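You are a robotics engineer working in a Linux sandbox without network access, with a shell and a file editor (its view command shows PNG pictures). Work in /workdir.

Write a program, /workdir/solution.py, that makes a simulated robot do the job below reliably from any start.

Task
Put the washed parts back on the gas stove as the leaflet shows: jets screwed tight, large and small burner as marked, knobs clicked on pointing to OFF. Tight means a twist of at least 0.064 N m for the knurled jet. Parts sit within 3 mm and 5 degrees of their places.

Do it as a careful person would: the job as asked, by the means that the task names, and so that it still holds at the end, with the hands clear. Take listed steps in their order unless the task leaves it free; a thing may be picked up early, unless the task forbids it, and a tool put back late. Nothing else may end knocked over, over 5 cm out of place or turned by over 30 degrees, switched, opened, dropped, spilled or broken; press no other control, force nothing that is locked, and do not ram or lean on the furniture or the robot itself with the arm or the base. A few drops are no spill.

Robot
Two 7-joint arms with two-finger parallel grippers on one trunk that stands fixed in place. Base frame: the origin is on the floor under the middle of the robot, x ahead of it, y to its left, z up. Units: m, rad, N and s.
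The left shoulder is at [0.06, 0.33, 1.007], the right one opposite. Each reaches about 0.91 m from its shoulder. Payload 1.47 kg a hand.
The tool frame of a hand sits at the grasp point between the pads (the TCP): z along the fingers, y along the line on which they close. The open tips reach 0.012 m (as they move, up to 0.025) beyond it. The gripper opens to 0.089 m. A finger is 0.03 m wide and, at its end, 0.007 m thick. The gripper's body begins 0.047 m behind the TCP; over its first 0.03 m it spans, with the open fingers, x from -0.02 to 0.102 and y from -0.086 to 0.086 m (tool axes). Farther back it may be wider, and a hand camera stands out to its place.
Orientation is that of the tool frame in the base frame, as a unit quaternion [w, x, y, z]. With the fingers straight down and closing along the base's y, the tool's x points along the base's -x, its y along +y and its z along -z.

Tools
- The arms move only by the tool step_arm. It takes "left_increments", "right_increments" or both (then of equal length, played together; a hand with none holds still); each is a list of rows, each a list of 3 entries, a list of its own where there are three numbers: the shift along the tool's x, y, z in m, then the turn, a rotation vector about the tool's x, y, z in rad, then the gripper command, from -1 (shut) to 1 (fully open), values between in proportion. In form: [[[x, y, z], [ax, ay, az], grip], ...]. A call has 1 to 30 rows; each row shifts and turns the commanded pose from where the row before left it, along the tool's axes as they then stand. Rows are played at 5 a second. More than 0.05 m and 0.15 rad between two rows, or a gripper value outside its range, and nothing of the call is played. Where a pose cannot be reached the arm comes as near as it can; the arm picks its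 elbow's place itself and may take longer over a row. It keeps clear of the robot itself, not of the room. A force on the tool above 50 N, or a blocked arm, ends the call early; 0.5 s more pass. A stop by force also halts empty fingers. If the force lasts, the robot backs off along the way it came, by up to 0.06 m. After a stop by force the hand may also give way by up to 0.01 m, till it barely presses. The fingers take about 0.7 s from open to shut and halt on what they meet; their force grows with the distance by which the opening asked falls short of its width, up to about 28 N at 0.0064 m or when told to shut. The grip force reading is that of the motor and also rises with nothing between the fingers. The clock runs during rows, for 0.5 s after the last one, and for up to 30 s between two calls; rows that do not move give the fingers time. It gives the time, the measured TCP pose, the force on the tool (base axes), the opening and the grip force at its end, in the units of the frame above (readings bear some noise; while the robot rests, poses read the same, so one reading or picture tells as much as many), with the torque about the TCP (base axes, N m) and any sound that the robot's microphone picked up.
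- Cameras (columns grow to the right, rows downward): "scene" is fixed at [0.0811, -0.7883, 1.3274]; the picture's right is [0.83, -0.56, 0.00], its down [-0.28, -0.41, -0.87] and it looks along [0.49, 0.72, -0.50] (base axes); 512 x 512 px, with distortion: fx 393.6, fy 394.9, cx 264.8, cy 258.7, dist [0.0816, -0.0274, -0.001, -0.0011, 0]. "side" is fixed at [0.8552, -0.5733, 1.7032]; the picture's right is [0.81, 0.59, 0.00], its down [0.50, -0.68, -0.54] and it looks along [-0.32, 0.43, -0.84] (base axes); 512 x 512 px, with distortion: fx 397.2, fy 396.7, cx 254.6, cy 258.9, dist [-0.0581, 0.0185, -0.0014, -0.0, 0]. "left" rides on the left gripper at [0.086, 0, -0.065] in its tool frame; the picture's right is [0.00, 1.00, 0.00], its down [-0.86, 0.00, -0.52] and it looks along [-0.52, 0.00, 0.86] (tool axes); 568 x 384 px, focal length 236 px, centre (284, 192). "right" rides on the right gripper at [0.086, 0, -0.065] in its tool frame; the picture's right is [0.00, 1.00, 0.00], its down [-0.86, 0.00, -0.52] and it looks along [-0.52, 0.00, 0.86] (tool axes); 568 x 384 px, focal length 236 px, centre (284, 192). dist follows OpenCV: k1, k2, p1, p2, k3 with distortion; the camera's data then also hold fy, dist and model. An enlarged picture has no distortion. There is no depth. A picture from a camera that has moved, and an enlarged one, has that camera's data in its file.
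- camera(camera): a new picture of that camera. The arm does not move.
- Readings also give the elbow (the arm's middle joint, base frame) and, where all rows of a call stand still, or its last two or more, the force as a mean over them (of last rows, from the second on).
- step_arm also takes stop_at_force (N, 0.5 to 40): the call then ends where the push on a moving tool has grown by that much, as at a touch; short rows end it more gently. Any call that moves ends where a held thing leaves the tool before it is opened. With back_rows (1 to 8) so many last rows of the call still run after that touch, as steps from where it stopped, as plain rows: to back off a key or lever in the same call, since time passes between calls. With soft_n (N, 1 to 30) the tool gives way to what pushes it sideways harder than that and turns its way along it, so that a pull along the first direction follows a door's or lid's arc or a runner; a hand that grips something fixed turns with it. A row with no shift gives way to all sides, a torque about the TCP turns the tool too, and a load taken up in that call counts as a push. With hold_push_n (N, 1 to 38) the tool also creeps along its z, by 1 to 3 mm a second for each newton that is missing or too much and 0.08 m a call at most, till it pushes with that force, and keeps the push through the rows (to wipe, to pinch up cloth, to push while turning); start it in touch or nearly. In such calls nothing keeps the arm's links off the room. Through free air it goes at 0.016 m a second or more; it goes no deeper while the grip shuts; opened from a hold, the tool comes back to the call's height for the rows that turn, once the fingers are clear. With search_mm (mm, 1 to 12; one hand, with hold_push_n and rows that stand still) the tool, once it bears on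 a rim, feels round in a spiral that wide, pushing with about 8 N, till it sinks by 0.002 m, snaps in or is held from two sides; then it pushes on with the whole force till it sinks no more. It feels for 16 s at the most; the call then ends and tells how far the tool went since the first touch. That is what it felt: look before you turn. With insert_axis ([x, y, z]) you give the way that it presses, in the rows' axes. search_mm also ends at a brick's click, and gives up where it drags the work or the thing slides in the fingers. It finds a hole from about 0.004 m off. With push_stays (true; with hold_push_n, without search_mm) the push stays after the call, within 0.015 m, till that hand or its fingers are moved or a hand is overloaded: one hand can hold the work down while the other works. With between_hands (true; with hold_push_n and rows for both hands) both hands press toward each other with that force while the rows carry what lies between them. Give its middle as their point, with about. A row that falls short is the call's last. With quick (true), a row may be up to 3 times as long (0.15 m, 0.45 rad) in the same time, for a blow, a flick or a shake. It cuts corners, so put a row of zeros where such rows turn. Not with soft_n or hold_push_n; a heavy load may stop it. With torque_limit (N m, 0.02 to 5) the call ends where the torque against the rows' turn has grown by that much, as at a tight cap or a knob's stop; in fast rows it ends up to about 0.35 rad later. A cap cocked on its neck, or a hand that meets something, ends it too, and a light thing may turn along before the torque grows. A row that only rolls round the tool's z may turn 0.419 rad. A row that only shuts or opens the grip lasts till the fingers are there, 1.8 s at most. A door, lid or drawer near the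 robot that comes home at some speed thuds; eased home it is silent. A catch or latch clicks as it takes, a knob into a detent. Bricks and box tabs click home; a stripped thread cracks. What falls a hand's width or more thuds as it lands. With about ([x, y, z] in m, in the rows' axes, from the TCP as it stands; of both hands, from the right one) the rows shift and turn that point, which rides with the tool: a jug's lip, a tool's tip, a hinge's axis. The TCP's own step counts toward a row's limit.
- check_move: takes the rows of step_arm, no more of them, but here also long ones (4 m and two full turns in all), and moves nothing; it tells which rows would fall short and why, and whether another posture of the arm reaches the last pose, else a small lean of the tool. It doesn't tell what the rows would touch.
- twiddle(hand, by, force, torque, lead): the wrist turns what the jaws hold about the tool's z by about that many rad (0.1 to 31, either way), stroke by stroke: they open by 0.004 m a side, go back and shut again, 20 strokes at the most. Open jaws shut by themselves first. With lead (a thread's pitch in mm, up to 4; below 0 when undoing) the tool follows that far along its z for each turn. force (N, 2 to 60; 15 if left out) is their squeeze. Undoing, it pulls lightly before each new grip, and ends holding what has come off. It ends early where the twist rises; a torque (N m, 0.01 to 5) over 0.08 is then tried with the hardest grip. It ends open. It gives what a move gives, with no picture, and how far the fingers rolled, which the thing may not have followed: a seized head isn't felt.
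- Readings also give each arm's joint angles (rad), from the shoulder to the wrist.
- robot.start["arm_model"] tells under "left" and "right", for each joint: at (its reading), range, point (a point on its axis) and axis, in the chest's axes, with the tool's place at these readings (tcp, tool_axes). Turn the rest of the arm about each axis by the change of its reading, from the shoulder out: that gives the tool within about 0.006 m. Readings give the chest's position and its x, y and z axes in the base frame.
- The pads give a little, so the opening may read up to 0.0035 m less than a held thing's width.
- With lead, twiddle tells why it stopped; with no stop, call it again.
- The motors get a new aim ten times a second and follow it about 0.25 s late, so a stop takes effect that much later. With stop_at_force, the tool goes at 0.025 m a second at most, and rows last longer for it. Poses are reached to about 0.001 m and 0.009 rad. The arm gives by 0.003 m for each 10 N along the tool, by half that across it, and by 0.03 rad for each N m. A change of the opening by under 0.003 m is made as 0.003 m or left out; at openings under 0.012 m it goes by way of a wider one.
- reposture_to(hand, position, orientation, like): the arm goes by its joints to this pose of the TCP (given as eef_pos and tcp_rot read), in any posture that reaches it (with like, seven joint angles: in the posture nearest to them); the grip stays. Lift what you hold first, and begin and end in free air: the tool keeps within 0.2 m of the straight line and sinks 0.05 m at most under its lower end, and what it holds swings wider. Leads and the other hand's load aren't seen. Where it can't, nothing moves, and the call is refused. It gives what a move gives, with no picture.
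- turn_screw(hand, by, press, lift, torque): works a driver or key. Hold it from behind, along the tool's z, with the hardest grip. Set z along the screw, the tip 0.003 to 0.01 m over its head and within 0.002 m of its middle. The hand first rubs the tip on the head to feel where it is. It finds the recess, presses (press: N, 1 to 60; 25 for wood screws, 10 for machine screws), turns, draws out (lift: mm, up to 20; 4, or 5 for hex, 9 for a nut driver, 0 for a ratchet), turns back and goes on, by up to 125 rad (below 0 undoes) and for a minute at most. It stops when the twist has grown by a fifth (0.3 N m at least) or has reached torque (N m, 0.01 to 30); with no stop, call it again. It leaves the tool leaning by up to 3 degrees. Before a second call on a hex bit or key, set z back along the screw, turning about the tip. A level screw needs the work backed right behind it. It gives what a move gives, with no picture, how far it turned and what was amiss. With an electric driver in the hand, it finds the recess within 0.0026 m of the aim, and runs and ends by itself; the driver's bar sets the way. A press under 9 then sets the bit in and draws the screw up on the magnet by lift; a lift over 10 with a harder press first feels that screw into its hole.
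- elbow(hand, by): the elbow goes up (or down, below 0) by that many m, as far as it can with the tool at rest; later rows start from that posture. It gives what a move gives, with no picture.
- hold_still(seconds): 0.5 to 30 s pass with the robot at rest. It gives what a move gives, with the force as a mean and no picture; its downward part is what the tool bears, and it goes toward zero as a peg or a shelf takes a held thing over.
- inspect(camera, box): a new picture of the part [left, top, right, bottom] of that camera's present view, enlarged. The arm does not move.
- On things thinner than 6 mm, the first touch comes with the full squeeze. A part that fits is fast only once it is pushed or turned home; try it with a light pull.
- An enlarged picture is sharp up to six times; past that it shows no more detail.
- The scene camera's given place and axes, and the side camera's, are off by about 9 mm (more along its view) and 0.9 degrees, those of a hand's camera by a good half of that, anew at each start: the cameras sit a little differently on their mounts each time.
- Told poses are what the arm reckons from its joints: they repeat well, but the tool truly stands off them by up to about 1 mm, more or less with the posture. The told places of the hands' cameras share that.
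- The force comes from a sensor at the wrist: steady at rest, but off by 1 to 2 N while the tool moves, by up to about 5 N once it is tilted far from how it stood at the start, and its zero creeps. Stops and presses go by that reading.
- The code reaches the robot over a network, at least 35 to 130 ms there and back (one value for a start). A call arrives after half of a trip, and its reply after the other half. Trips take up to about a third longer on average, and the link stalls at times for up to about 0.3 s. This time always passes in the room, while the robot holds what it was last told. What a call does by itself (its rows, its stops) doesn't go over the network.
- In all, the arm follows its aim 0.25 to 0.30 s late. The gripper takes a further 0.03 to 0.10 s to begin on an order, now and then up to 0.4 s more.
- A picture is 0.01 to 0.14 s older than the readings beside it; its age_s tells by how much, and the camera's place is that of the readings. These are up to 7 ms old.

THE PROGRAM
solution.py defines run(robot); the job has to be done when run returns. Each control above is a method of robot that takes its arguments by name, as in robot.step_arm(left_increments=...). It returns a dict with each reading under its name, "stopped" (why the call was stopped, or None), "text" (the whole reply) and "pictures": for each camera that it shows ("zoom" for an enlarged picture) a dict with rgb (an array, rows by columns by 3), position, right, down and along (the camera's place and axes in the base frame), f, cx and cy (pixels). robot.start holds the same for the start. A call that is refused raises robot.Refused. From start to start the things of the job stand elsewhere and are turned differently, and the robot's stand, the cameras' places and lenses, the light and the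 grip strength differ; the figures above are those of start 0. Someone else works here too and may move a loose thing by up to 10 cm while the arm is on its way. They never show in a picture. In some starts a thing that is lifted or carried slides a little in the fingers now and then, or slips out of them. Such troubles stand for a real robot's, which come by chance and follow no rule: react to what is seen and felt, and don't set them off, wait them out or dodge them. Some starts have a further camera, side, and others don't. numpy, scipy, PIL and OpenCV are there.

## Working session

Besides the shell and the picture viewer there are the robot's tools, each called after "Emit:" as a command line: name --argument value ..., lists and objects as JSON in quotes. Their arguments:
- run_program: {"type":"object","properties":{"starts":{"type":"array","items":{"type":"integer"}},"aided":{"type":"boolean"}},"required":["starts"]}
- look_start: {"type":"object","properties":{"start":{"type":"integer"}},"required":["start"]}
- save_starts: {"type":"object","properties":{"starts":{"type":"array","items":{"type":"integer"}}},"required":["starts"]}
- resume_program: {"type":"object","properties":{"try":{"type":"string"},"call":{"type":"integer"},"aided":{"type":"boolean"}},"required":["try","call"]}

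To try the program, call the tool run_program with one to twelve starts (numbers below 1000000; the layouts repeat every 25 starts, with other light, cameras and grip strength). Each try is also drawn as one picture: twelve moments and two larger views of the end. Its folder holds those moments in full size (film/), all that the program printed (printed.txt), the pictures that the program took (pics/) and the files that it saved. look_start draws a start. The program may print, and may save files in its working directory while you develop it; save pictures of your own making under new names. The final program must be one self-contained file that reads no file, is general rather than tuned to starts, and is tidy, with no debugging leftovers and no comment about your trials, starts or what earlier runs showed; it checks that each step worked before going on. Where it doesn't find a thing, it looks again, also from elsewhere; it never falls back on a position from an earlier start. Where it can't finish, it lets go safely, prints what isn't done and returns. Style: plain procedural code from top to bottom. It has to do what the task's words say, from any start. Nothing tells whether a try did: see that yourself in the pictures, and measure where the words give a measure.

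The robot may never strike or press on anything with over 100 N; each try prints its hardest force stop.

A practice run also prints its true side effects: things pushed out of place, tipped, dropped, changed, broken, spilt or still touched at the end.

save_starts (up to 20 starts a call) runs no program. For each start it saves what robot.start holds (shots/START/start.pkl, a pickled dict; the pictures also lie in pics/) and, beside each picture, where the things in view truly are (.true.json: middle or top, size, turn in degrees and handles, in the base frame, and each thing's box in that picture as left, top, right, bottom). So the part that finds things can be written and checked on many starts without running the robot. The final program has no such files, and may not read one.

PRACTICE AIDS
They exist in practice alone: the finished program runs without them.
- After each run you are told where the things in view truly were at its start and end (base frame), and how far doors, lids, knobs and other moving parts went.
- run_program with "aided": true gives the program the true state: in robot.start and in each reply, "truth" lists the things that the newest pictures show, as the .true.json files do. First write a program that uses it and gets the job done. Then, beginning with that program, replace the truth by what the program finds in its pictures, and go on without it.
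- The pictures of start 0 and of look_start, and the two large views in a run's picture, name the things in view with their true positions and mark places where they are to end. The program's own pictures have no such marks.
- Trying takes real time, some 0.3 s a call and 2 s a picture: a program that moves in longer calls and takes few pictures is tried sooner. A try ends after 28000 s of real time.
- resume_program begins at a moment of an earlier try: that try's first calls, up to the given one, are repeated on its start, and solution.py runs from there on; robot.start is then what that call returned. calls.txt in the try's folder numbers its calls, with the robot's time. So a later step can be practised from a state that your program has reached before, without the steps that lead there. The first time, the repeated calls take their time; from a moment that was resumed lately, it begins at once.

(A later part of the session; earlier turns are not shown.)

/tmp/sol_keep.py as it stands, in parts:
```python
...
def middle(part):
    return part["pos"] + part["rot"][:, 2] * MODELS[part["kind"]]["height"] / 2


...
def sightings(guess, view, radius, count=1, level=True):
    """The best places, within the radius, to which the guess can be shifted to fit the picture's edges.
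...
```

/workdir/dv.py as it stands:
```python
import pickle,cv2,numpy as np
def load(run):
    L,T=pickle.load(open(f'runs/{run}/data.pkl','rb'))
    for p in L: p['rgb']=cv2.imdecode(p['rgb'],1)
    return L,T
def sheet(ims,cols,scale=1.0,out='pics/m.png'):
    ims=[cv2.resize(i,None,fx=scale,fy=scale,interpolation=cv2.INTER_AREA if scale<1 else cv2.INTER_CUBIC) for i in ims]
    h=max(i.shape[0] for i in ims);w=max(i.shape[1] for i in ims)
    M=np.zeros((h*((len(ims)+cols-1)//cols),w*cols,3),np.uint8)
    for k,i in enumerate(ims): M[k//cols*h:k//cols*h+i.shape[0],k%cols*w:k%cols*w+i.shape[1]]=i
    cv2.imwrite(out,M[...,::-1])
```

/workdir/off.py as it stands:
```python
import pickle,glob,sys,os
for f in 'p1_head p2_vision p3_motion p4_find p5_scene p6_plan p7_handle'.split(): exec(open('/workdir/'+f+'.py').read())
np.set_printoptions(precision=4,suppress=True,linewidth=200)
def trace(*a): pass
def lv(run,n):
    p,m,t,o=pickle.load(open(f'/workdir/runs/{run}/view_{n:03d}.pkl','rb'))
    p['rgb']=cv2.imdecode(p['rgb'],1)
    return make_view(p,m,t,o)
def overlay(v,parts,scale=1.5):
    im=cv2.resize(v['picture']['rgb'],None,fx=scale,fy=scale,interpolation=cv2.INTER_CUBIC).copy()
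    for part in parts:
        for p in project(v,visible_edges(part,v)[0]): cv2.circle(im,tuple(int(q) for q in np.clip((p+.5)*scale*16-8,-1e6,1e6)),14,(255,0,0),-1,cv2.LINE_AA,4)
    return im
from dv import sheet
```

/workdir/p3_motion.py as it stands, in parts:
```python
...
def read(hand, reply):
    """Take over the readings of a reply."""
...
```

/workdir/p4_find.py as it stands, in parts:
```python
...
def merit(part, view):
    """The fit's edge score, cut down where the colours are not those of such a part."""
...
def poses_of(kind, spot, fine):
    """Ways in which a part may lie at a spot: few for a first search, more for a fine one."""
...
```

```bash
cd /workdir && cat > /tmp/a.py <<'EOF'
exec(open('/workdir/off.py').read())
run='019_start1'
ims=[]
for n in (40,436,454,455,55,59):
    v=lv(run,n);ims.append(v['picture']['rgb'])
    if n>60 or n==40:
        spot=np.r_[v['eye'][:2]+[0.07,0],0.75]
        f=sorted([(round(merit(p,v),2),np.round(middle(p),3)) for g in poses_of('support',spot,False) for p in sightings(g,v,0.3,4)],key=lambda x:-x[0])
        print(n,f[:3])
sheet(ims,2,1.0,'/tmp/m.png')
EOF
PYTHONPATH=/workdir python /tmp/a.py
```

```text
Traceback (most recent call last):
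  File "/tmp/a.py", line 1, in <module>
    exec(open('/workdir/off.py').read())
    ~~~~^^^^^^^^^^^^^^^^^^^^^^^^^^^^^^^^
  File "<string>", line 2, in <module>
  File "<string>", line 5, in <module>
ModuleNotFoundError: No module named 'cv2'
```

View /tmp/m.png

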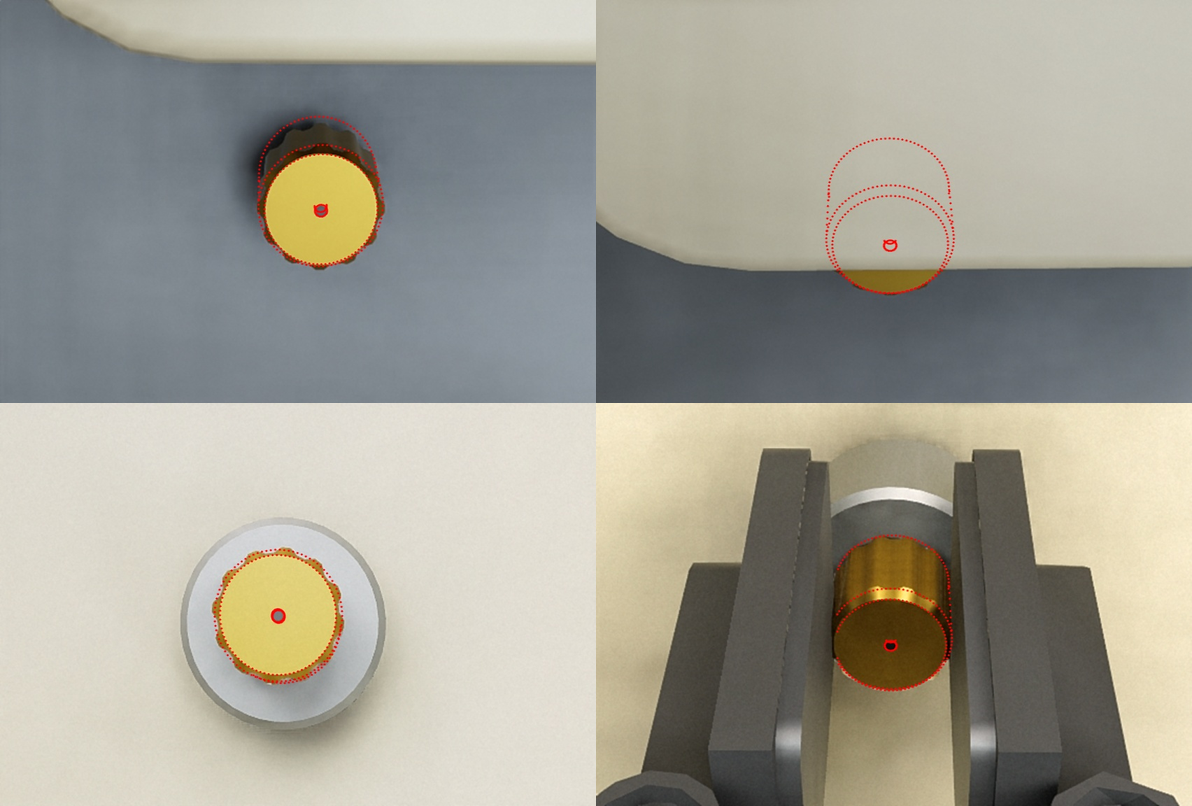

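```bash
cd /workdir && sed -i 's/^from dv import sheet/sys.path.insert(0,"\/workdir")\nfrom dv import sheet/' off.py && python /tmp/a.py
```

```text
40 [(0.17, array([0.592, 0.226, 0.781])), (0.16, array([0.59 , 0.226, 0.781])), (0.16, array([0.59 , 0.226, 0.781]))]
436 [(0.09, array([0.86 , 0.263, 0.781])), (0.09, array([0.668, 0.409, 0.781])), (0.09, array([0.675, 0.135, 0.781]))]
454 [(0.23, array([0.88 , 0.251, 0.781])), (0.21, array([0.88 , 0.252, 0.781])), (0.21, array([0.88 , 0.252, 0.781]))]
455 [(0.13, array([0.876, 0.278, 0.781])), (0.13, array([0.876, 0.278, 0.781])), (0.13, array([0.876, 0.278, 0.781]))]
```

View /tmp/m.png

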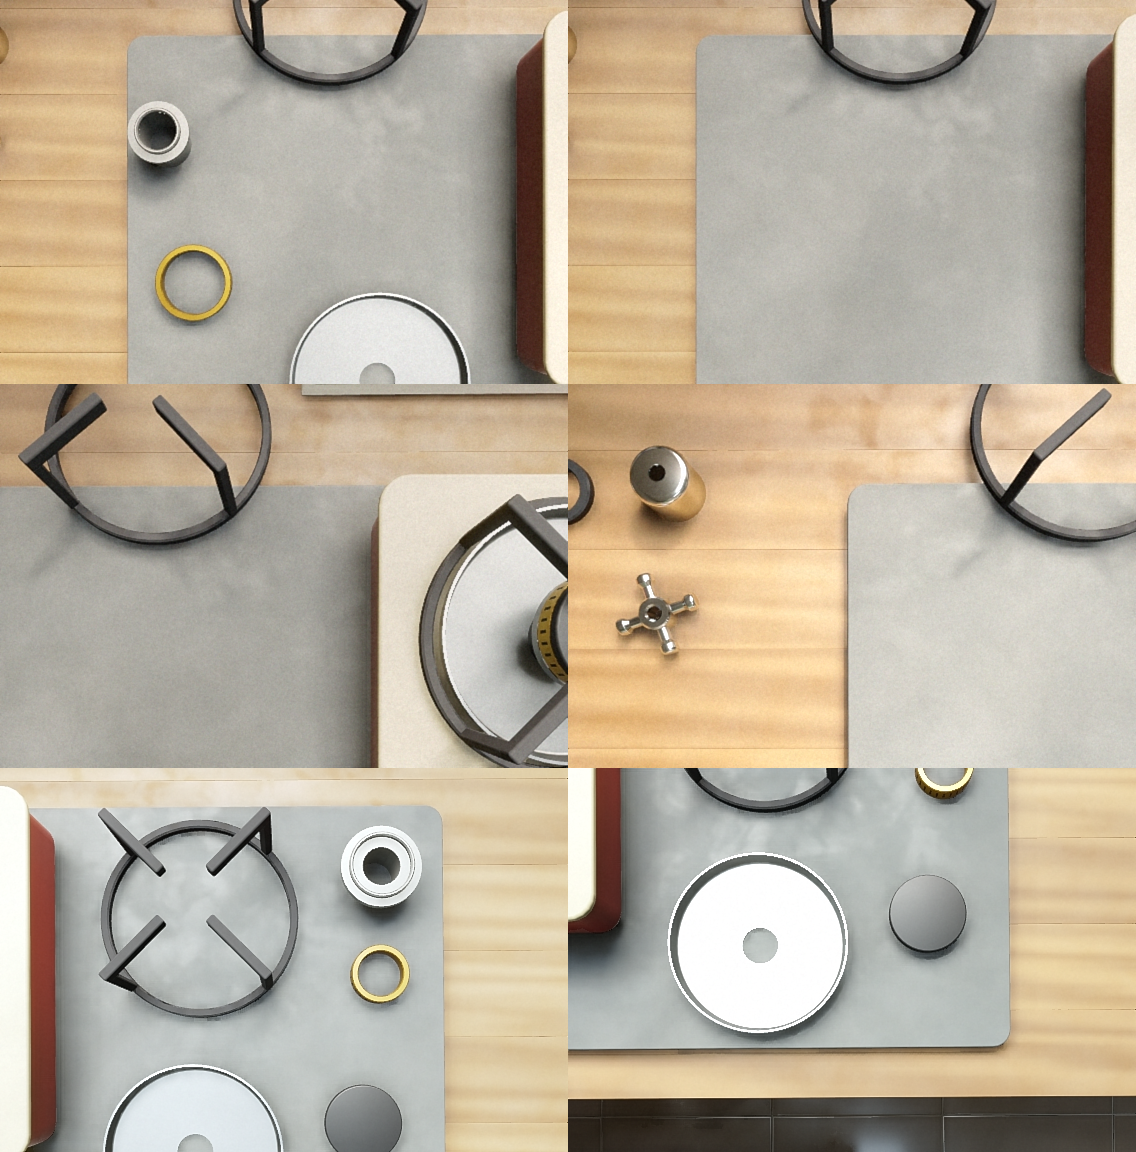

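```bash
cd /workdir && python - <<'EOF'
exec(open('/workdir/off.py').read())
ims=[]
for run,n in (('019_start11',136),('019_start11',166),('019_start8',100),('019_start8',101),('019_start8',102),('019_start1',201)):
    v=lv(run,n);im=v['picture']['rgb'];ims.append(cv2.resize(im[62:322,154:414],None,fx=1.5,fy=1.5,interpolation=cv2.INTER_CUBIC))
sheet(ims,3,1.0,'/tmp/m.png')
EOF
grep -n "!look" runs/019_start1/log.txt | head -3 | cut -c1-160
```

```text
57:# r !look jet[[0.5651 0.0284 0.7477] l10.2 y-0 s0.16] ov60  TRUE err [ 2.6  1.2 -2.7] tilt 0 yaw 44.0
106:# l !look jet[[0.5583 0.0271 0.7514] l5.6 y0 s0.60] ov94  TRUE err [-1.9  0.2  1.1] tilt 0 yaw 44.0
573:# r !look jet[[ 0.4909 -0.0743  0.7383] l9.0 y-0 s0.59] ov200  TRUE err [-0.7  1.5 -2.1] tilt 0 yaw -101.0
```

View /tmp/m.png

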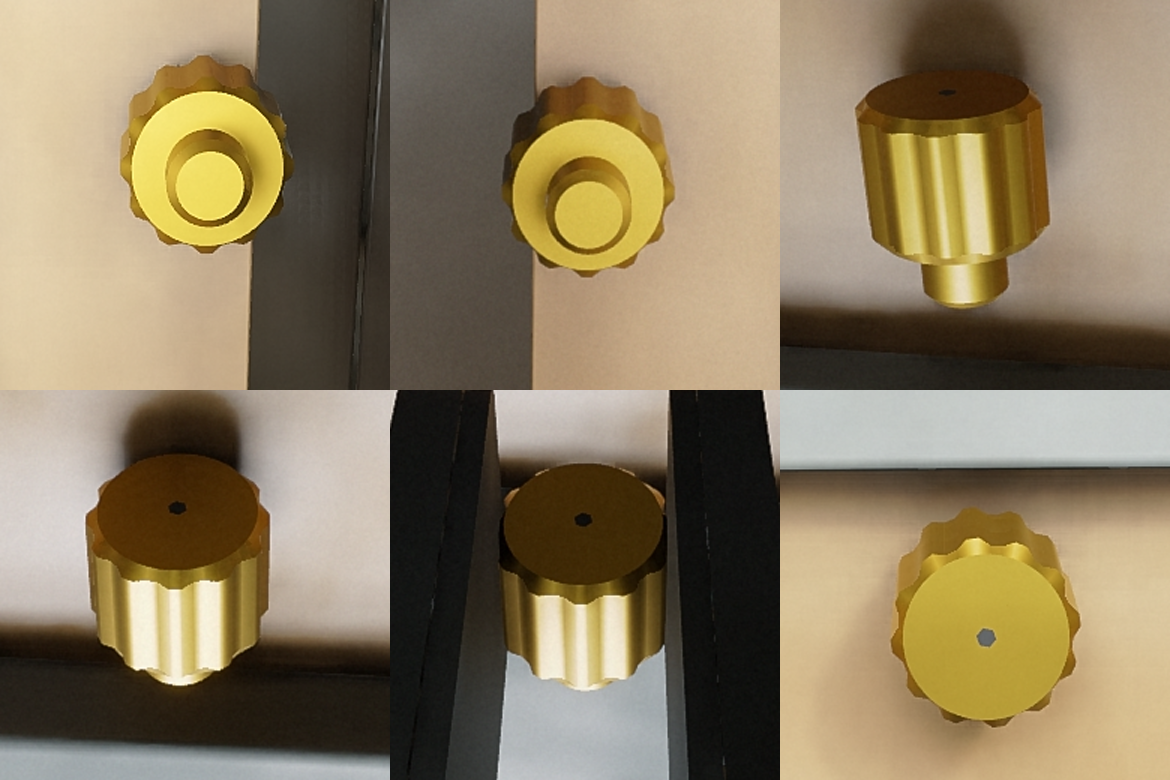

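```bash
cd /workdir && ls && wc -l p*.py dbg.py && cat mk.sh lg.sh && cat p1_head.py p2_vision.py
```

```text
ba.py
ba2.py
body.py
col.py
dbg.py
det.py
dv.py
dv2.py
exp.py
idn.py
kfit.py
lg.sh
lib0.py
mk.sh
mont.py
mounts.pkl
off.py
old_p7.txt
p1_head.py
p2_vision.py
p3_motion.py
p4_find.py
p5_scene.py
p6_plan.py
p7_handle.py
pics
ptest.py
rh.py
runs
shots
solution.py
start0
t1.py
t2.py
t3.py
tr.py
v0.py
   93 p1_head.py
  303 p2_vision.py
  207 p3_motion.py
  109 p4_find.py
  183 p5_scene.py
  151 p6_plan.py
  433 p7_handle.py
   42 ptest.py
   50 dbg.py
 1571 total
#!/bin/bash
# usage: mk.sh [extra.py]  (dev build)
cd /workdir && cat p1_head.py p2_vision.py p3_motion.py p4_find.py p5_scene.py p6_plan.py $(ls p7_*.py 2>/dev/null) dbg.py "$@" > solution.py && python -c "import ast;ast.parse(open('solution.py').read())"
#!/bin/bash
# usage: lg.sh run  -> compact summary
grep -E '^#|ELBOW|REPOS|stopped|force|reach' runs/$1/log.txt | grep -vE "seen|locate|!look|!near|stop_at_force': [0-9]+}  $" | sed -E 's/\[ +/[/g; s/ +/ /g; s/ yaw [-0-9.]+//; s/TRUE err/E/' | cut -c1-${2:-170}
"""Put the washed parts back on the two-burner gas stove, in the order of its leaflet."""
import functools
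import itertools

import cv2
import numpy as np
from scipy.optimize import least_squares
from scipy.spatial.transform import Rotation

MM = 0.001
UP = np.array([0.0, 0.0, 1.0])
CELL = 2 * MM  # of the height map
HEADROOM = 0.012  # between the travelling hand or its load and the things under it

# The robot.
FULL_OPENING = 0.0888
MAX_STRETCH = 0.638  # shoulder to wrist; the straight arm measures 0.649
MAX_TWIST = 160  # degrees between the camera's side of the hand and the way out from the shoulder
CAMERA_AT = np.array([0.086, 0.0, -0.065])  # tool frame
CAMERA_LOOKS = np.array([-0.5182, 0.0, 0.8553])
HOME_JOINTS = np.radians([20, -24, -32, 121, -12, 80, -7])  # of either arm when it is parked
LOOK_DOWN = 31.2  # tilt of the tool at which its camera looks straight down

# Shapes in mm. A part's frame has its origin in the middle of its underside and z up its axis.
# "outline" is the cut (radius, height) of the turned body, "blocks" are (x0, x1, y0, y1, z0, z1).
SHAPES = {
    "post": dict(outline=[(0, 0), (13, 0), (13, 13), (12, 14), (5.1, 14), (4.1, 13), (4.1, 3), (0, 3)]),
    "stem": dict(outline=[(0, 0), (3, 0), (3, 15.2), (2.2, 16), (0, 16)]),
    "jet": dict(outline=[(0, 0), (2.8, 0), (3.5, 0.7), (3.5, 5.5), (7.2, 5.5), (7.2, 16.4), (6.5, 17.5), (0.7, 17.5),
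                         (0.7, 16), (0, 16)]),
    "dish": dict(outline=[(13.8, 0), (68, 0), (68, 13), (66.2, 13), (63.6, 4), (13.8, 3)]),
    "large base": dict(outline=[(13.7, 0), (18, 0), (18, 19), (29, 25), (29, 30), (23.4, 30), (23.4, 33), (22.4, 34),
                                (21.4, 34), (20.7, 30), (13.7, 30)]),
    "small base": dict(outline=[(13.7, 0), (18, 0), (18, 19), (22, 25), (22, 30), (16.4, 30), (16.4, 33), (15.4, 34),
                                (14.4, 34), (13.7, 30)]),
    "large ring": dict(outline=[(24.8, 0), (28.8, 0), (29, 10.2), (28.2, 11), (24.8, 11), (24.1, 10.2), (24.1, 0.7)]),
    "small ring": dict(outline=[(17.8, 0), (21.8, 0), (22, 10.2), (21.2, 11), (17.8, 11), (17.1, 10.2), (17.1, 0.7)]),
    "large cap": dict(outline=[(0, 0), (22.2, 0), (23.4, 1.2), (23.4, 5.7), (29.4, 5.7), (29.4, 10.4), (28.4, 11.6),
                               (0, 11.7)]),
    "small cap": dict(outline=[(0, 0), (15.2, 0), (16.4, 1.2), (16.4, 5.7), (22.4, 5.7), (22.4, 10.4), (21.4, 11.6),
                               (0, 11.7)]),
    "support": dict(outline=[(69.2, 1), (75.8, 1), (75.8, 8), (69.2, 8)],
                    blocks=[(22, 76, -3.5, 3.5, 56, 64), (69.5, 76, -3.5, 3.5, 8, 64)], copies=4),
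    "knob": dict(outline=[(4.2, 0), (18, 0), (18, 6), (16.9, 7.1), (0, 7.1), (0, 6), (3.3, 6), (3.3, 0.9)],
                 blocks=[(-16.5, 16.5, -4.9, 4.9, 7.1, 20.9), (2.6, 15.2, -1.9, 1.9, 20.9, 21.1)]),
}
# Where a part's colour is judged: radius and height as shares of its own.
SKINS = dict(jet=(0.4, 0.6), dish=(0.6, 0.3), base=(0.88, 0.88), ring=(0.91, 1.0), cap=(0.88, 1.0), support=(0.95, 0.12),
             knob=(0.7, 0.36))

# The stove, in its own frame: the origin lies on its top between the burners, x points to its back.
WORKTOP_GUESS = 0.74  # where the search for the stove begins; the height is then measured
TABLE, MAT = -0.068, -0.058
POSTS = [(0, 0.09, 0), (0, -0.09, 0)]
STEMS = [(-0.126, 0.046, 0), (-0.126, -0.046, 0)]
LABELS = [(-0.13, 0.13, 0), (-0.13, -0.13, 0)]
# Flat things round it as (x0, x1, y0, y1, top): mat, jet holder, gas inlet and the stove's body.
SLABS = [(-0.244, 0.106, -0.485, 0.485, MAT), (-0.222, -0.196, -0.042, 0.042, MAT + 0.006),
         (0.08, 0.1, -0.16, -0.11, -0.015), (-0.159, 0.081, -0.19, 0.19, 0.0)]
LEAFLET = (0.12, 0.33)  # it leans back from behind this x, within this y to either side
STOPOVERS = [(-0.125, 0.165), (-0.125, -0.165), (-0.11, 0.12), (-0.11, -0.12), (-0.08, 0.0)]

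# Ways to search the worktop: the camera's places, the levels on which parts are sought, and how far round the mat.
FIRST_SEARCH = dict(rows=(-0.25, -0.09), columns=(0.36, 0.12, -0.12, -0.36), height=0.31, levels=[MAT], reach=0.06)
WIDE_SEARCH = dict(rows=(-0.33, -0.17, -0.02), columns=(0.48, 0.24, 0.04, -0.04, -0.24, -0.48), height=0.26,
                   levels=[MAT, 0], reach=0.16)

STOCK = {"support": 2, "dish": 2, "large base": 1, "small base": 1, "large ring": 1, "small ring": 1, "large cap": 1,
         "small cap": 1, "knob": 2, "jet": 2}

# How each part is held (mm, degrees): the band of heights that the pads should cover, how low a finger may reach,
# the tilts of the tool against the part's axis, and where the pads sit (along the tool's x and y) if off the axis.
GRIPS = dict(
    jet=dict(band=(6, 16), lowest=4.2, tilts=(0, 10, 20, 30, -10, 86, 90, 176, 180, -176), width=15),
    dish=dict(band=(7, 13), lowest=5.5, tilts=(0,), width=5, off=[(0, 66), (0, -66)]),
    base=dict(band=(25, 30), lowest=10, tilts=(0, 10, 20, 30, 40, -10)),
    ring=dict(band=(2, 10), lowest=1.5, tilts=(0, 10, 17, 24, 30, -10)),
    cap=dict(band=(6, 10.5), lowest=1.5, tilts=(0, 10, 17, 24, 30, -10)),
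    support=dict(band=(56, 64), lowest=44, tilts=(0, 10, 20, 30, 40, 50), width=7, off=[(-45, 0)]),
    knob=dict(band=(16, 21.5), lowest=15.5, tilts=(0,), width=10),
)

# How each part sits on the stove (mm): the piece it goes on or round, the height of its underside over the stove's
# top, and how far above that place it first meets the piece.
SEATS = dict(jet=("post", 11.3, 3), dish=("post", 0, 26), base=("post", 3, 23), ring=("base", 33, 4), cap=("ring", 38.3, 6),
             support=("dish", -1, 52), knob=("stem", 3, 13))
JET_PITCH, JET_TURNS = 1 * MM, 3
TIGHT = 0.075  # N m
NUDGES = [(0, 0), (0, 0), (1.5, 0), (-1.5, 0), (0, 1.5), (0, -1.5)]  # mm, tried in turn if a part jams on its way down
MAX_TRIES = 8  # moves of a part toward one seat
LOOK_BACK = dict(support=0.03, dish=0.05)
# The edge score from which a fit counts as a sighting.
SURE = dict(jet=0.33, dish=0.5, base=0.45, ring=0.36, cap=0.45, support=0.42, knob=0.35)


# ---------------------------------------------------------------- geometry

def turn(vector):
    return Rotation.from_rotvec(vector).as_matrix()


def unit(v):
    return v / np.maximum(np.linalg.norm(v, axis=-1, keepdims=True), 1e-12)


def swing(a, b):
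    """The shortest rotation that takes direction a to direction b."""
    axis = np.cross(a, b)
    if np.linalg.norm(axis) < 1e-9:
        return np.eye(3) if a @ b > 0 else turn(np.pi * unit(np.cross(a, [0.6, 0.8, 0.1])))
    return turn(unit(axis) * np.arctan2(np.linalg.norm(axis), a @ b))


def lean(rot):
    """Angle in degrees between a part's axis and the vertical."""
    return np.degrees(np.arccos(np.clip(rot[2, 2], -1, 1)))


def tip_reach(opening):
    """How far the finger tips reach beyond the TCP at this opening."""
    return np.sqrt(0.055 ** 2 - (opening / 2 - 0.009) ** 2) - 0.030


def lattice(low, high, step):
    """Points that fill a box, its faces included."""
    ticks = [np.linspace(a, b, int(np.ceil(abs(b - a) / step - 1e-6)) + 1) for a, b in zip(low, high)]
    return np.stack(np.meshgrid(*ticks), axis=-1).reshape(-1, 3)


def make_model(shape):
    """Edge points with their tangents, and a look-up table of the solid, for one shape."""
    outline = np.array(shape["outline"], float) * MM
    radius, height = outline.max(axis=0)
    points, tangents, blocks, cloud = [], [], [], []
    for first, second in zip(outline, np.roll(outline, 1, axis=0)):
        for r, h in np.linspace(first, second, int(np.linalg.norm(first - second) / (3 * MM)) + 1, endpoint=False):
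            a = np.linspace(0, 2 * np.pi, int(r / (0.5 * MM)) + 12, endpoint=False)
            cloud.append(np.c_[r * np.cos(a), r * np.sin(a), np.full(len(a), h)])
    for r, h in outline[outline[:, 0] > 0]:
        a = np.linspace(0, 2 * np.pi, int(np.clip(90 * np.sqrt(r / radius), 16, 90)), endpoint=False)
        points.append(np.c_[r * np.cos(a), r * np.sin(a), np.full(len(a), h)])
        tangents.append(np.c_[-np.sin(a), np.cos(a), np.zeros(len(a))])
    copies = shape.get("copies", 1)
    for block in np.array(shape.get("blocks", []), float).reshape(-1, 3, 2) * MM:
        height = max(height, block[2, 1])
        for k in range(copies):
            spin = turn(UP * 2 * np.pi * k / copies)
            low, high = np.sort(spin @ block, axis=1).T
            blocks.append((low, high))
            cloud.append(lattice(low, high, 3 * MM))
            for axis in range(3):
                count = int((high - low)[axis] / (radius / 12))
                for corner in range(4 * (count > 1)):
                    edge = np.tile(low, (count, 1))
                    edge[:, axis] += (high - low)[axis] * (np.arange(count) + 0.5) / count
                    for other, upper in (((axis + 1) % 3, corner & 1), ((axis + 2) % 3, corner & 2)):
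                        if upper:
                            edge[:, other] = high[other]
                    points.append(edge)
                    tangents.append(np.tile(np.eye(3)[axis], (count, 1)))
    solid = np.zeros((int(height / 1e-4) + 6, int(radius / 1e-4) + 6), np.uint8)
    cv2.fillPoly(solid, [np.round(outline / 1e-4).astype(np.int32) + [0, 1]], 1)
    walls = [(a, b) for a, b in zip(outline, outline[1:]) if b[1] - a[1] > 3 * MM and abs(a[0] - b[0]) < MM]
    return dict(points=np.vstack(points), tangents=np.vstack(tangents), blocks=blocks, walls=walls,
                cloud=np.vstack(cloud), solid=cv2.erode(solid, np.ones((5, 5))) > 0, radius=radius, height=height)


MODELS = {kind: make_model(shape) for kind, shape in SHAPES.items()}


def middle(part):
    return part["pos"] + part["rot"][:, 2] * MODELS[part["kind"]]["height"] / 2


def blocked(points, eye, low, high):
    """Which of the lines from the points to the eye pass through the box."""
    ray = eye - points + 1e-12
    a, b = (low - points) / ray, (high - points) / ray
    return np.maximum(np.minimum(a, b).max(axis=1), 0) < np.minimum(np.maximum(a, b).min(axis=1), 1)


def visible_edges(part, view):
    """The part's edge points and tangents (base frame) that neither the part nor the fingers hide."""
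    model = MODELS[part["kind"]]
    eye = (view["eye"] - part["pos"]) @ part["rot"]
    points, tangents = [model["points"]], [model["tangents"]]
    bearing, distance = np.arctan2(eye[1], eye[0]), np.hypot(eye[0], eye[1])
    for (r, h0), (_, h1) in model["walls"]:
        if distance > r + 0.15 * abs(eye[2]):
            h = np.linspace(h0, h1, 2 + int(10 * (h1 - h0) / model["radius"] * distance / np.linalg.norm(eye)))[1:-1]
            for a in bearing + np.arccos(r / distance) * np.array([-1, 1]):
                points.append(np.c_[np.full(len(h), r * np.cos(a)), np.full(len(h), r * np.sin(a)), h])
                tangents.append(np.tile(UP, (len(h), 1)))
    points, tangents = np.vstack(points), np.vstack(tangents)
    depth = min(2 * model["radius"] + model["height"], 1.2 * model["height"] / max(abs(unit(eye)[2]), 0.05))
    ray = points[:, None] + unit(eye - points)[:, None] * (depth * np.linspace(0.1, 1, 36) ** 2)[:, None]
    rows, cols = model["solid"].shape
    seen = ~model["solid"][np.clip(ray[..., 2] / 1e-4 + 1, 0, rows - 1).astype(int),
                           np.minimum(np.hypot(ray[..., 0], ray[..., 1]) / 1e-4, cols - 1).astype(int)].any(axis=1)
    points, tangents = points[seen], tangents[seen]
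    for low, high in model["blocks"]:
        seen = ~blocked(points, eye, low + 1e-4, high - 1e-4)
        points, tangents = points[seen], tangents[seen]
    points, tangents = part["pos"] + points @ part["rot"].T, tangents @ part["rot"].T
    tcp, rot = view["tool"]
    local, eye = (points - tcp) @ rot, (view["eye"] - tcp) @ rot
    half, tip = view["opening"] / 2, tip_reach(view["opening"])
    seen = np.ones(len(points), bool)
    for side in (-1, 1):
        for outer, end in ((0.008, tip), (0.016, tip - 0.007), (0.045, tip - 0.04)):
            y0, y1 = sorted((side * half, side * (half + outer)))
            seen &= ~blocked(local, eye, np.array([-0.016, y0, -0.08]), np.array([0.016, y1, end]))
    return points[seen], tangents[seen]


# ---------------------------------------------------------------- pictures

def mounted(picture, mount):
    """The camera's true place and axes, given how it sits off its told mount (shift, turn)."""
    axes = Rotation.from_matrix(np.array([picture["right"], picture["down"], picture["along"]])).as_matrix()
    return np.asarray(picture["position"]) + mount[:3] @ axes, turn(mount[3:]) @ axes


def project(view, points):
    d = (points - view["eye"]) @ view["axes"].T
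    return d[..., :2] / np.maximum(d[..., 2:], 1e-3) * view["f"] + view["centre"]


def on_level(view, pixels, z):
    """Where the sight lines through the pixels meet the level z."""
    d = (np.asarray(pixels, float) - view["centre"]) / view["f"]
    ray = d @ view["axes"][:2] + view["axes"][2]
    return view["eye"] + ray * (z - view["eye"][2]) / np.minimum(ray[..., 2:], -1e-3)


def colours(view, points):
    """The picture's colours at the points; nan for those outside it."""
    pixels = project(view, points).reshape(len(points), -1, 2).astype(np.float32)
    found = cv2.remap(view["smooth"], pixels, None, cv2.INTER_LINEAR, borderValue=[np.nan] * 3)
    return found.reshape(points.shape)


def make_view(picture, mount, tool, opening):
    """A picture with its camera and its edge points, found to a fraction of a pixel."""
    smooth = cv2.GaussianBlur(picture["rgb"].astype(np.float32), (0, 0), 0.9)
    gx, gy = cv2.Sobel(smooth, cv2.CV_32F, 1, 0) / 8, cv2.Sobel(smooth, cv2.CV_32F, 0, 1) / 8
    a, b = (gx * gx - gy * gy).sum(axis=2), 2 * (gx * gy).sum(axis=2)
    a, b = cv2.GaussianBlur(a, (0, 0), 0.6), cv2.GaussianBlur(b, (0, 0), 0.6)
    size, angle = np.sqrt(np.hypot(a, b)), np.arctan2(b, a) / 2
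    normal = np.dstack([np.cos(angle), np.sin(angle)])
    grid = np.dstack(np.meshgrid(*(np.arange(n, dtype=np.float32) for n in size.shape[::-1])))
    ahead, behind = (cv2.remap(size, grid + s * normal, None, cv2.INTER_LINEAR) for s in (1, -1))
    noise = max(float(np.median(size)), 0.5)
    ridge = (size >= ahead) & (size > behind) & (size > 2 * noise)
    ridge[:2] = ridge[-2:] = ridge[:, :2] = ridge[:, -2:] = False
    size, ahead, behind, normal = size[ridge], ahead[ridge], behind[ridge], normal[ridge]
    spots = grid[ridge] + normal * (0.5 * (behind - ahead) / (ahead + behind - 2 * size))[:, None]
    index = np.zeros(ridge.shape, np.float32)
    index[ridge] = 1 + np.arange(len(spots))
    index = np.where(ridge, index, cv2.dilate(index, np.ones((2, 2)))).astype(int)
    eye, axes = mounted(picture, mount)
    return dict(picture=picture, smooth=smooth, eye=eye, axes=axes, f=picture["f"], tool=tool, opening=opening,
                centre=np.array([picture["cx"], picture["cy"]]) - 0.5, index=index,
                spots=np.vstack([[0, 0], spots]), normals=np.vstack([[1, 0], normal]),
                weights=np.r_[0, 1 - (2 * noise / size) ** 1.2])


def match_edges(view, points, tangents, spread):
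    """For each model edge point: how far along its normal the picture's edges lie, and how sure that is."""
    pixels = project(view, points)
    rows, cols = view["index"].shape
    inside = (pixels > 3).all(axis=1) & (pixels < [cols - 4, rows - 4]).all(axis=1)
    points, tangents, pixels = points[inside], tangents[inside], pixels[inside]
    along = unit(project(view, points + 1e-4 * tangents) - pixels)
    normal = np.c_[-along[:, 1], along[:, 0]]
    local = (points - view["eye"]) @ view["axes"].T
    scale = view["f"] / local[:, 2]
    sigma = max(spread * view["f"] / np.linalg.norm(local.sum(axis=0) / max(len(local), 1) + 1e-3), 0.8)
    steps = np.arange(-np.ceil(2.3 * sigma), np.ceil(2.3 * sigma) + 1)
    probe = np.rint(pixels[:, None] + normal[:, None] * steps[:, None]).astype(int)
    hit = view["index"][np.clip(probe[..., 1], 0, rows - 1), np.clip(probe[..., 0], 0, cols - 1)]
    i, j = np.nonzero(hit)
    hit = hit[i, j]
    gap = ((view["spots"][hit] - pixels[i]) * normal[i]).sum(axis=1)
    agree = (view["normals"][hit] * normal[i]).sum(axis=1) ** 2
    weight = view["weights"][hit] * agree ** 12 * np.exp(-0.5 * (gap / sigma) ** 2)
    total = np.bincount(i, weight, len(points))
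    best = np.zeros(len(points))
    np.maximum.at(best, i, weight)
    offset = np.bincount(i, weight * gap, len(points)) / (total + 1e-9)
    slope = np.c_[normal, -(normal * local[:, :2]).sum(axis=1) / local[:, 2]] @ view["axes"]
    return points, slope, offset / scale, best, scale / sigma


def edge_score(part, views):
    """Share (0 to 1) of the part's visible edges that the pictures show where they should be."""
    found = [match_edges(view, *visible_edges(part, view), 0.2 * MM)[3] for view in views]
    found = np.concatenate(found)
    return found.sum() / max(len(found), 40)


def settle(part, views, spread, slack, frame=np.eye(3)):
    """Slide a part's model onto the edges in the pictures, from about `spread` away.

    slack holds how far it may well be off along and about the frame's x, y and z."""
    part = dict(part)
    both = np.kron(np.eye(2), frame)
    firmness = both / np.maximum(np.array(slack, float), 1e-6) ** 2 @ both.T
    moved = np.zeros(6)
    while True:
        edges = [visible_edges(part, view) for view in views]
        for _ in range(3):
            centre = middle(part)
            lhs, rhs = firmness, -firmness @ moved
            for view, (points, tangents) in zip(views, edges):
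                points, slope, offset, sure, sharpness = match_edges(view, points, tangents, spread)
                jacobian = np.c_[slope, np.cross(points - centre, slope)]
                weighted = jacobian * (0.3 * sure * sharpness ** 2)[:, None]
                lhs, rhs = lhs + weighted.T @ jacobian, rhs + weighted.T @ offset
            step = 1.3 * np.linalg.solve(lhs + 0.3 * firmness, rhs)
            moved += step
            spin = turn(step[3:])
            part.update(pos=centre + step[:3] + spin @ (part["pos"] - centre), rot=spin @ part["rot"])
            edges = [(centre + step[:3] + (p - centre) @ spin.T, t @ spin.T) for p, t in edges]
        if spread < 0.16 * MM:
            part["score"] = edge_score(part, views)
            return part
        spread *= 0.55


def fit(guesses, views, spread, slack, frame=np.eye(3)):
    """The best fit from several guesses, polished by small shakes out of near misses."""
    best = max((settle(guess, views, spread, slack, frame) for guess in guesses), key=lambda p: p["score"])
    axes = views[-1]["axes"]
    for shift in np.vstack([axes[:2], -axes[:2], 3 * axes[2], -3 * axes[2]]) * 0.8 * MM:
        shift = frame @ (shift @ frame * (np.array(slack[:3]) > 0.5 * MM))
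        other = settle(dict(best, pos=best["pos"] + shift), views, 0.4 * MM, slack, frame)
        if other["score"] > best["score"]:
            best = other
    return best


def edge_maps(view, cell):
    """Coarse maps of where the picture has edges, one map for each of twelve directions."""
    store = view.setdefault("maps", {})
    if cell not in store:
        rows, cols = view["index"].shape
        maps = np.zeros((12, rows // cell + 1, cols // cell + 1), np.float32)
        u, v = np.clip((view["spots"] + 0.5) // cell, 0, None).astype(int).T
        angle = np.arctan2(view["normals"][:, 1], view["normals"][:, 0])
        for k in range(12):
            np.maximum.at(maps[k], (v, u), view["weights"] * np.cos(angle - k * np.pi / 12) ** 24)
            maps[k] = 0.75 * cv2.dilate(maps[k], np.ones((3, 3))) + 0.25 * cv2.dilate(maps[k], np.ones((2, 2)))
        store[cell] = maps
    return store[cell]


def sightings(guess, view, radius, count=1, level=True):
    """The best places, within the radius, to which the guess can be shifted to fit the picture's edges.

    With level it keeps its height; without, it keeps its distance from the camera."""
    centre = middle(guess)
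    depth = (centre - view["eye"]) @ view["axes"][2]
    points, tangents = visible_edges(guess, view)
    if len(points) < 20 or depth < 0.03:
        return []
    points, tangents = points[::1 + len(points) // 220], tangents[::1 + len(points) // 220]
    cell = max(1, int(round(0.7 * MM * view["f"] / depth)))
    maps = edge_maps(view, cell)
    pixels = project(view, points)
    along = project(view, points + 1e-4 * tangents) - pixels
    bins = np.rint(np.arctan2(along[:, 0], -along[:, 1]) * 12 / np.pi).astype(int) % 12
    home = project(view, centre)
    offsets = np.rint((pixels - home) / cell).astype(int)
    span = radius * view["f"] / depth
    u0, v0 = np.maximum((home - span) // cell, 0).astype(int)
    u1, v1 = np.minimum((home + span) // cell + 1, maps.shape[:0:-1]).astype(int)
    pad = np.abs(offsets).max()
    if u1 <= u0 or v1 <= v0 or pad > 600:
        return []
    maps = np.pad(maps, ((0, 0), (pad, pad), (pad, pad)))
    votes = np.zeros((v1 - v0, u1 - u0), np.float32)
    for k, (du, dv) in zip(bins, offsets + pad):
        votes += maps[k, v0 + dv:v1 + dv, u0 + du:u1 + du]
    votes = cv2.GaussianBlur(votes, (0, 0), 0.7) / len(bins)
    found = []
    for _ in range(count):
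        _, score, _, (u, v) = cv2.minMaxLoc(votes)
        cv2.circle(votes, (u, v), 5, 0, -1)
        pixel = (np.array([u + u0, v + v0]) + 0.5) * cell - 0.5
        if level:
            shift = on_level(view, pixel, centre[2]) - centre
        else:
            shift = (pixel - home) / view["f"] * depth @ view["axes"][:2]
        found.append(dict(guess, pos=guess["pos"] + shift, score=score))
    return found
```

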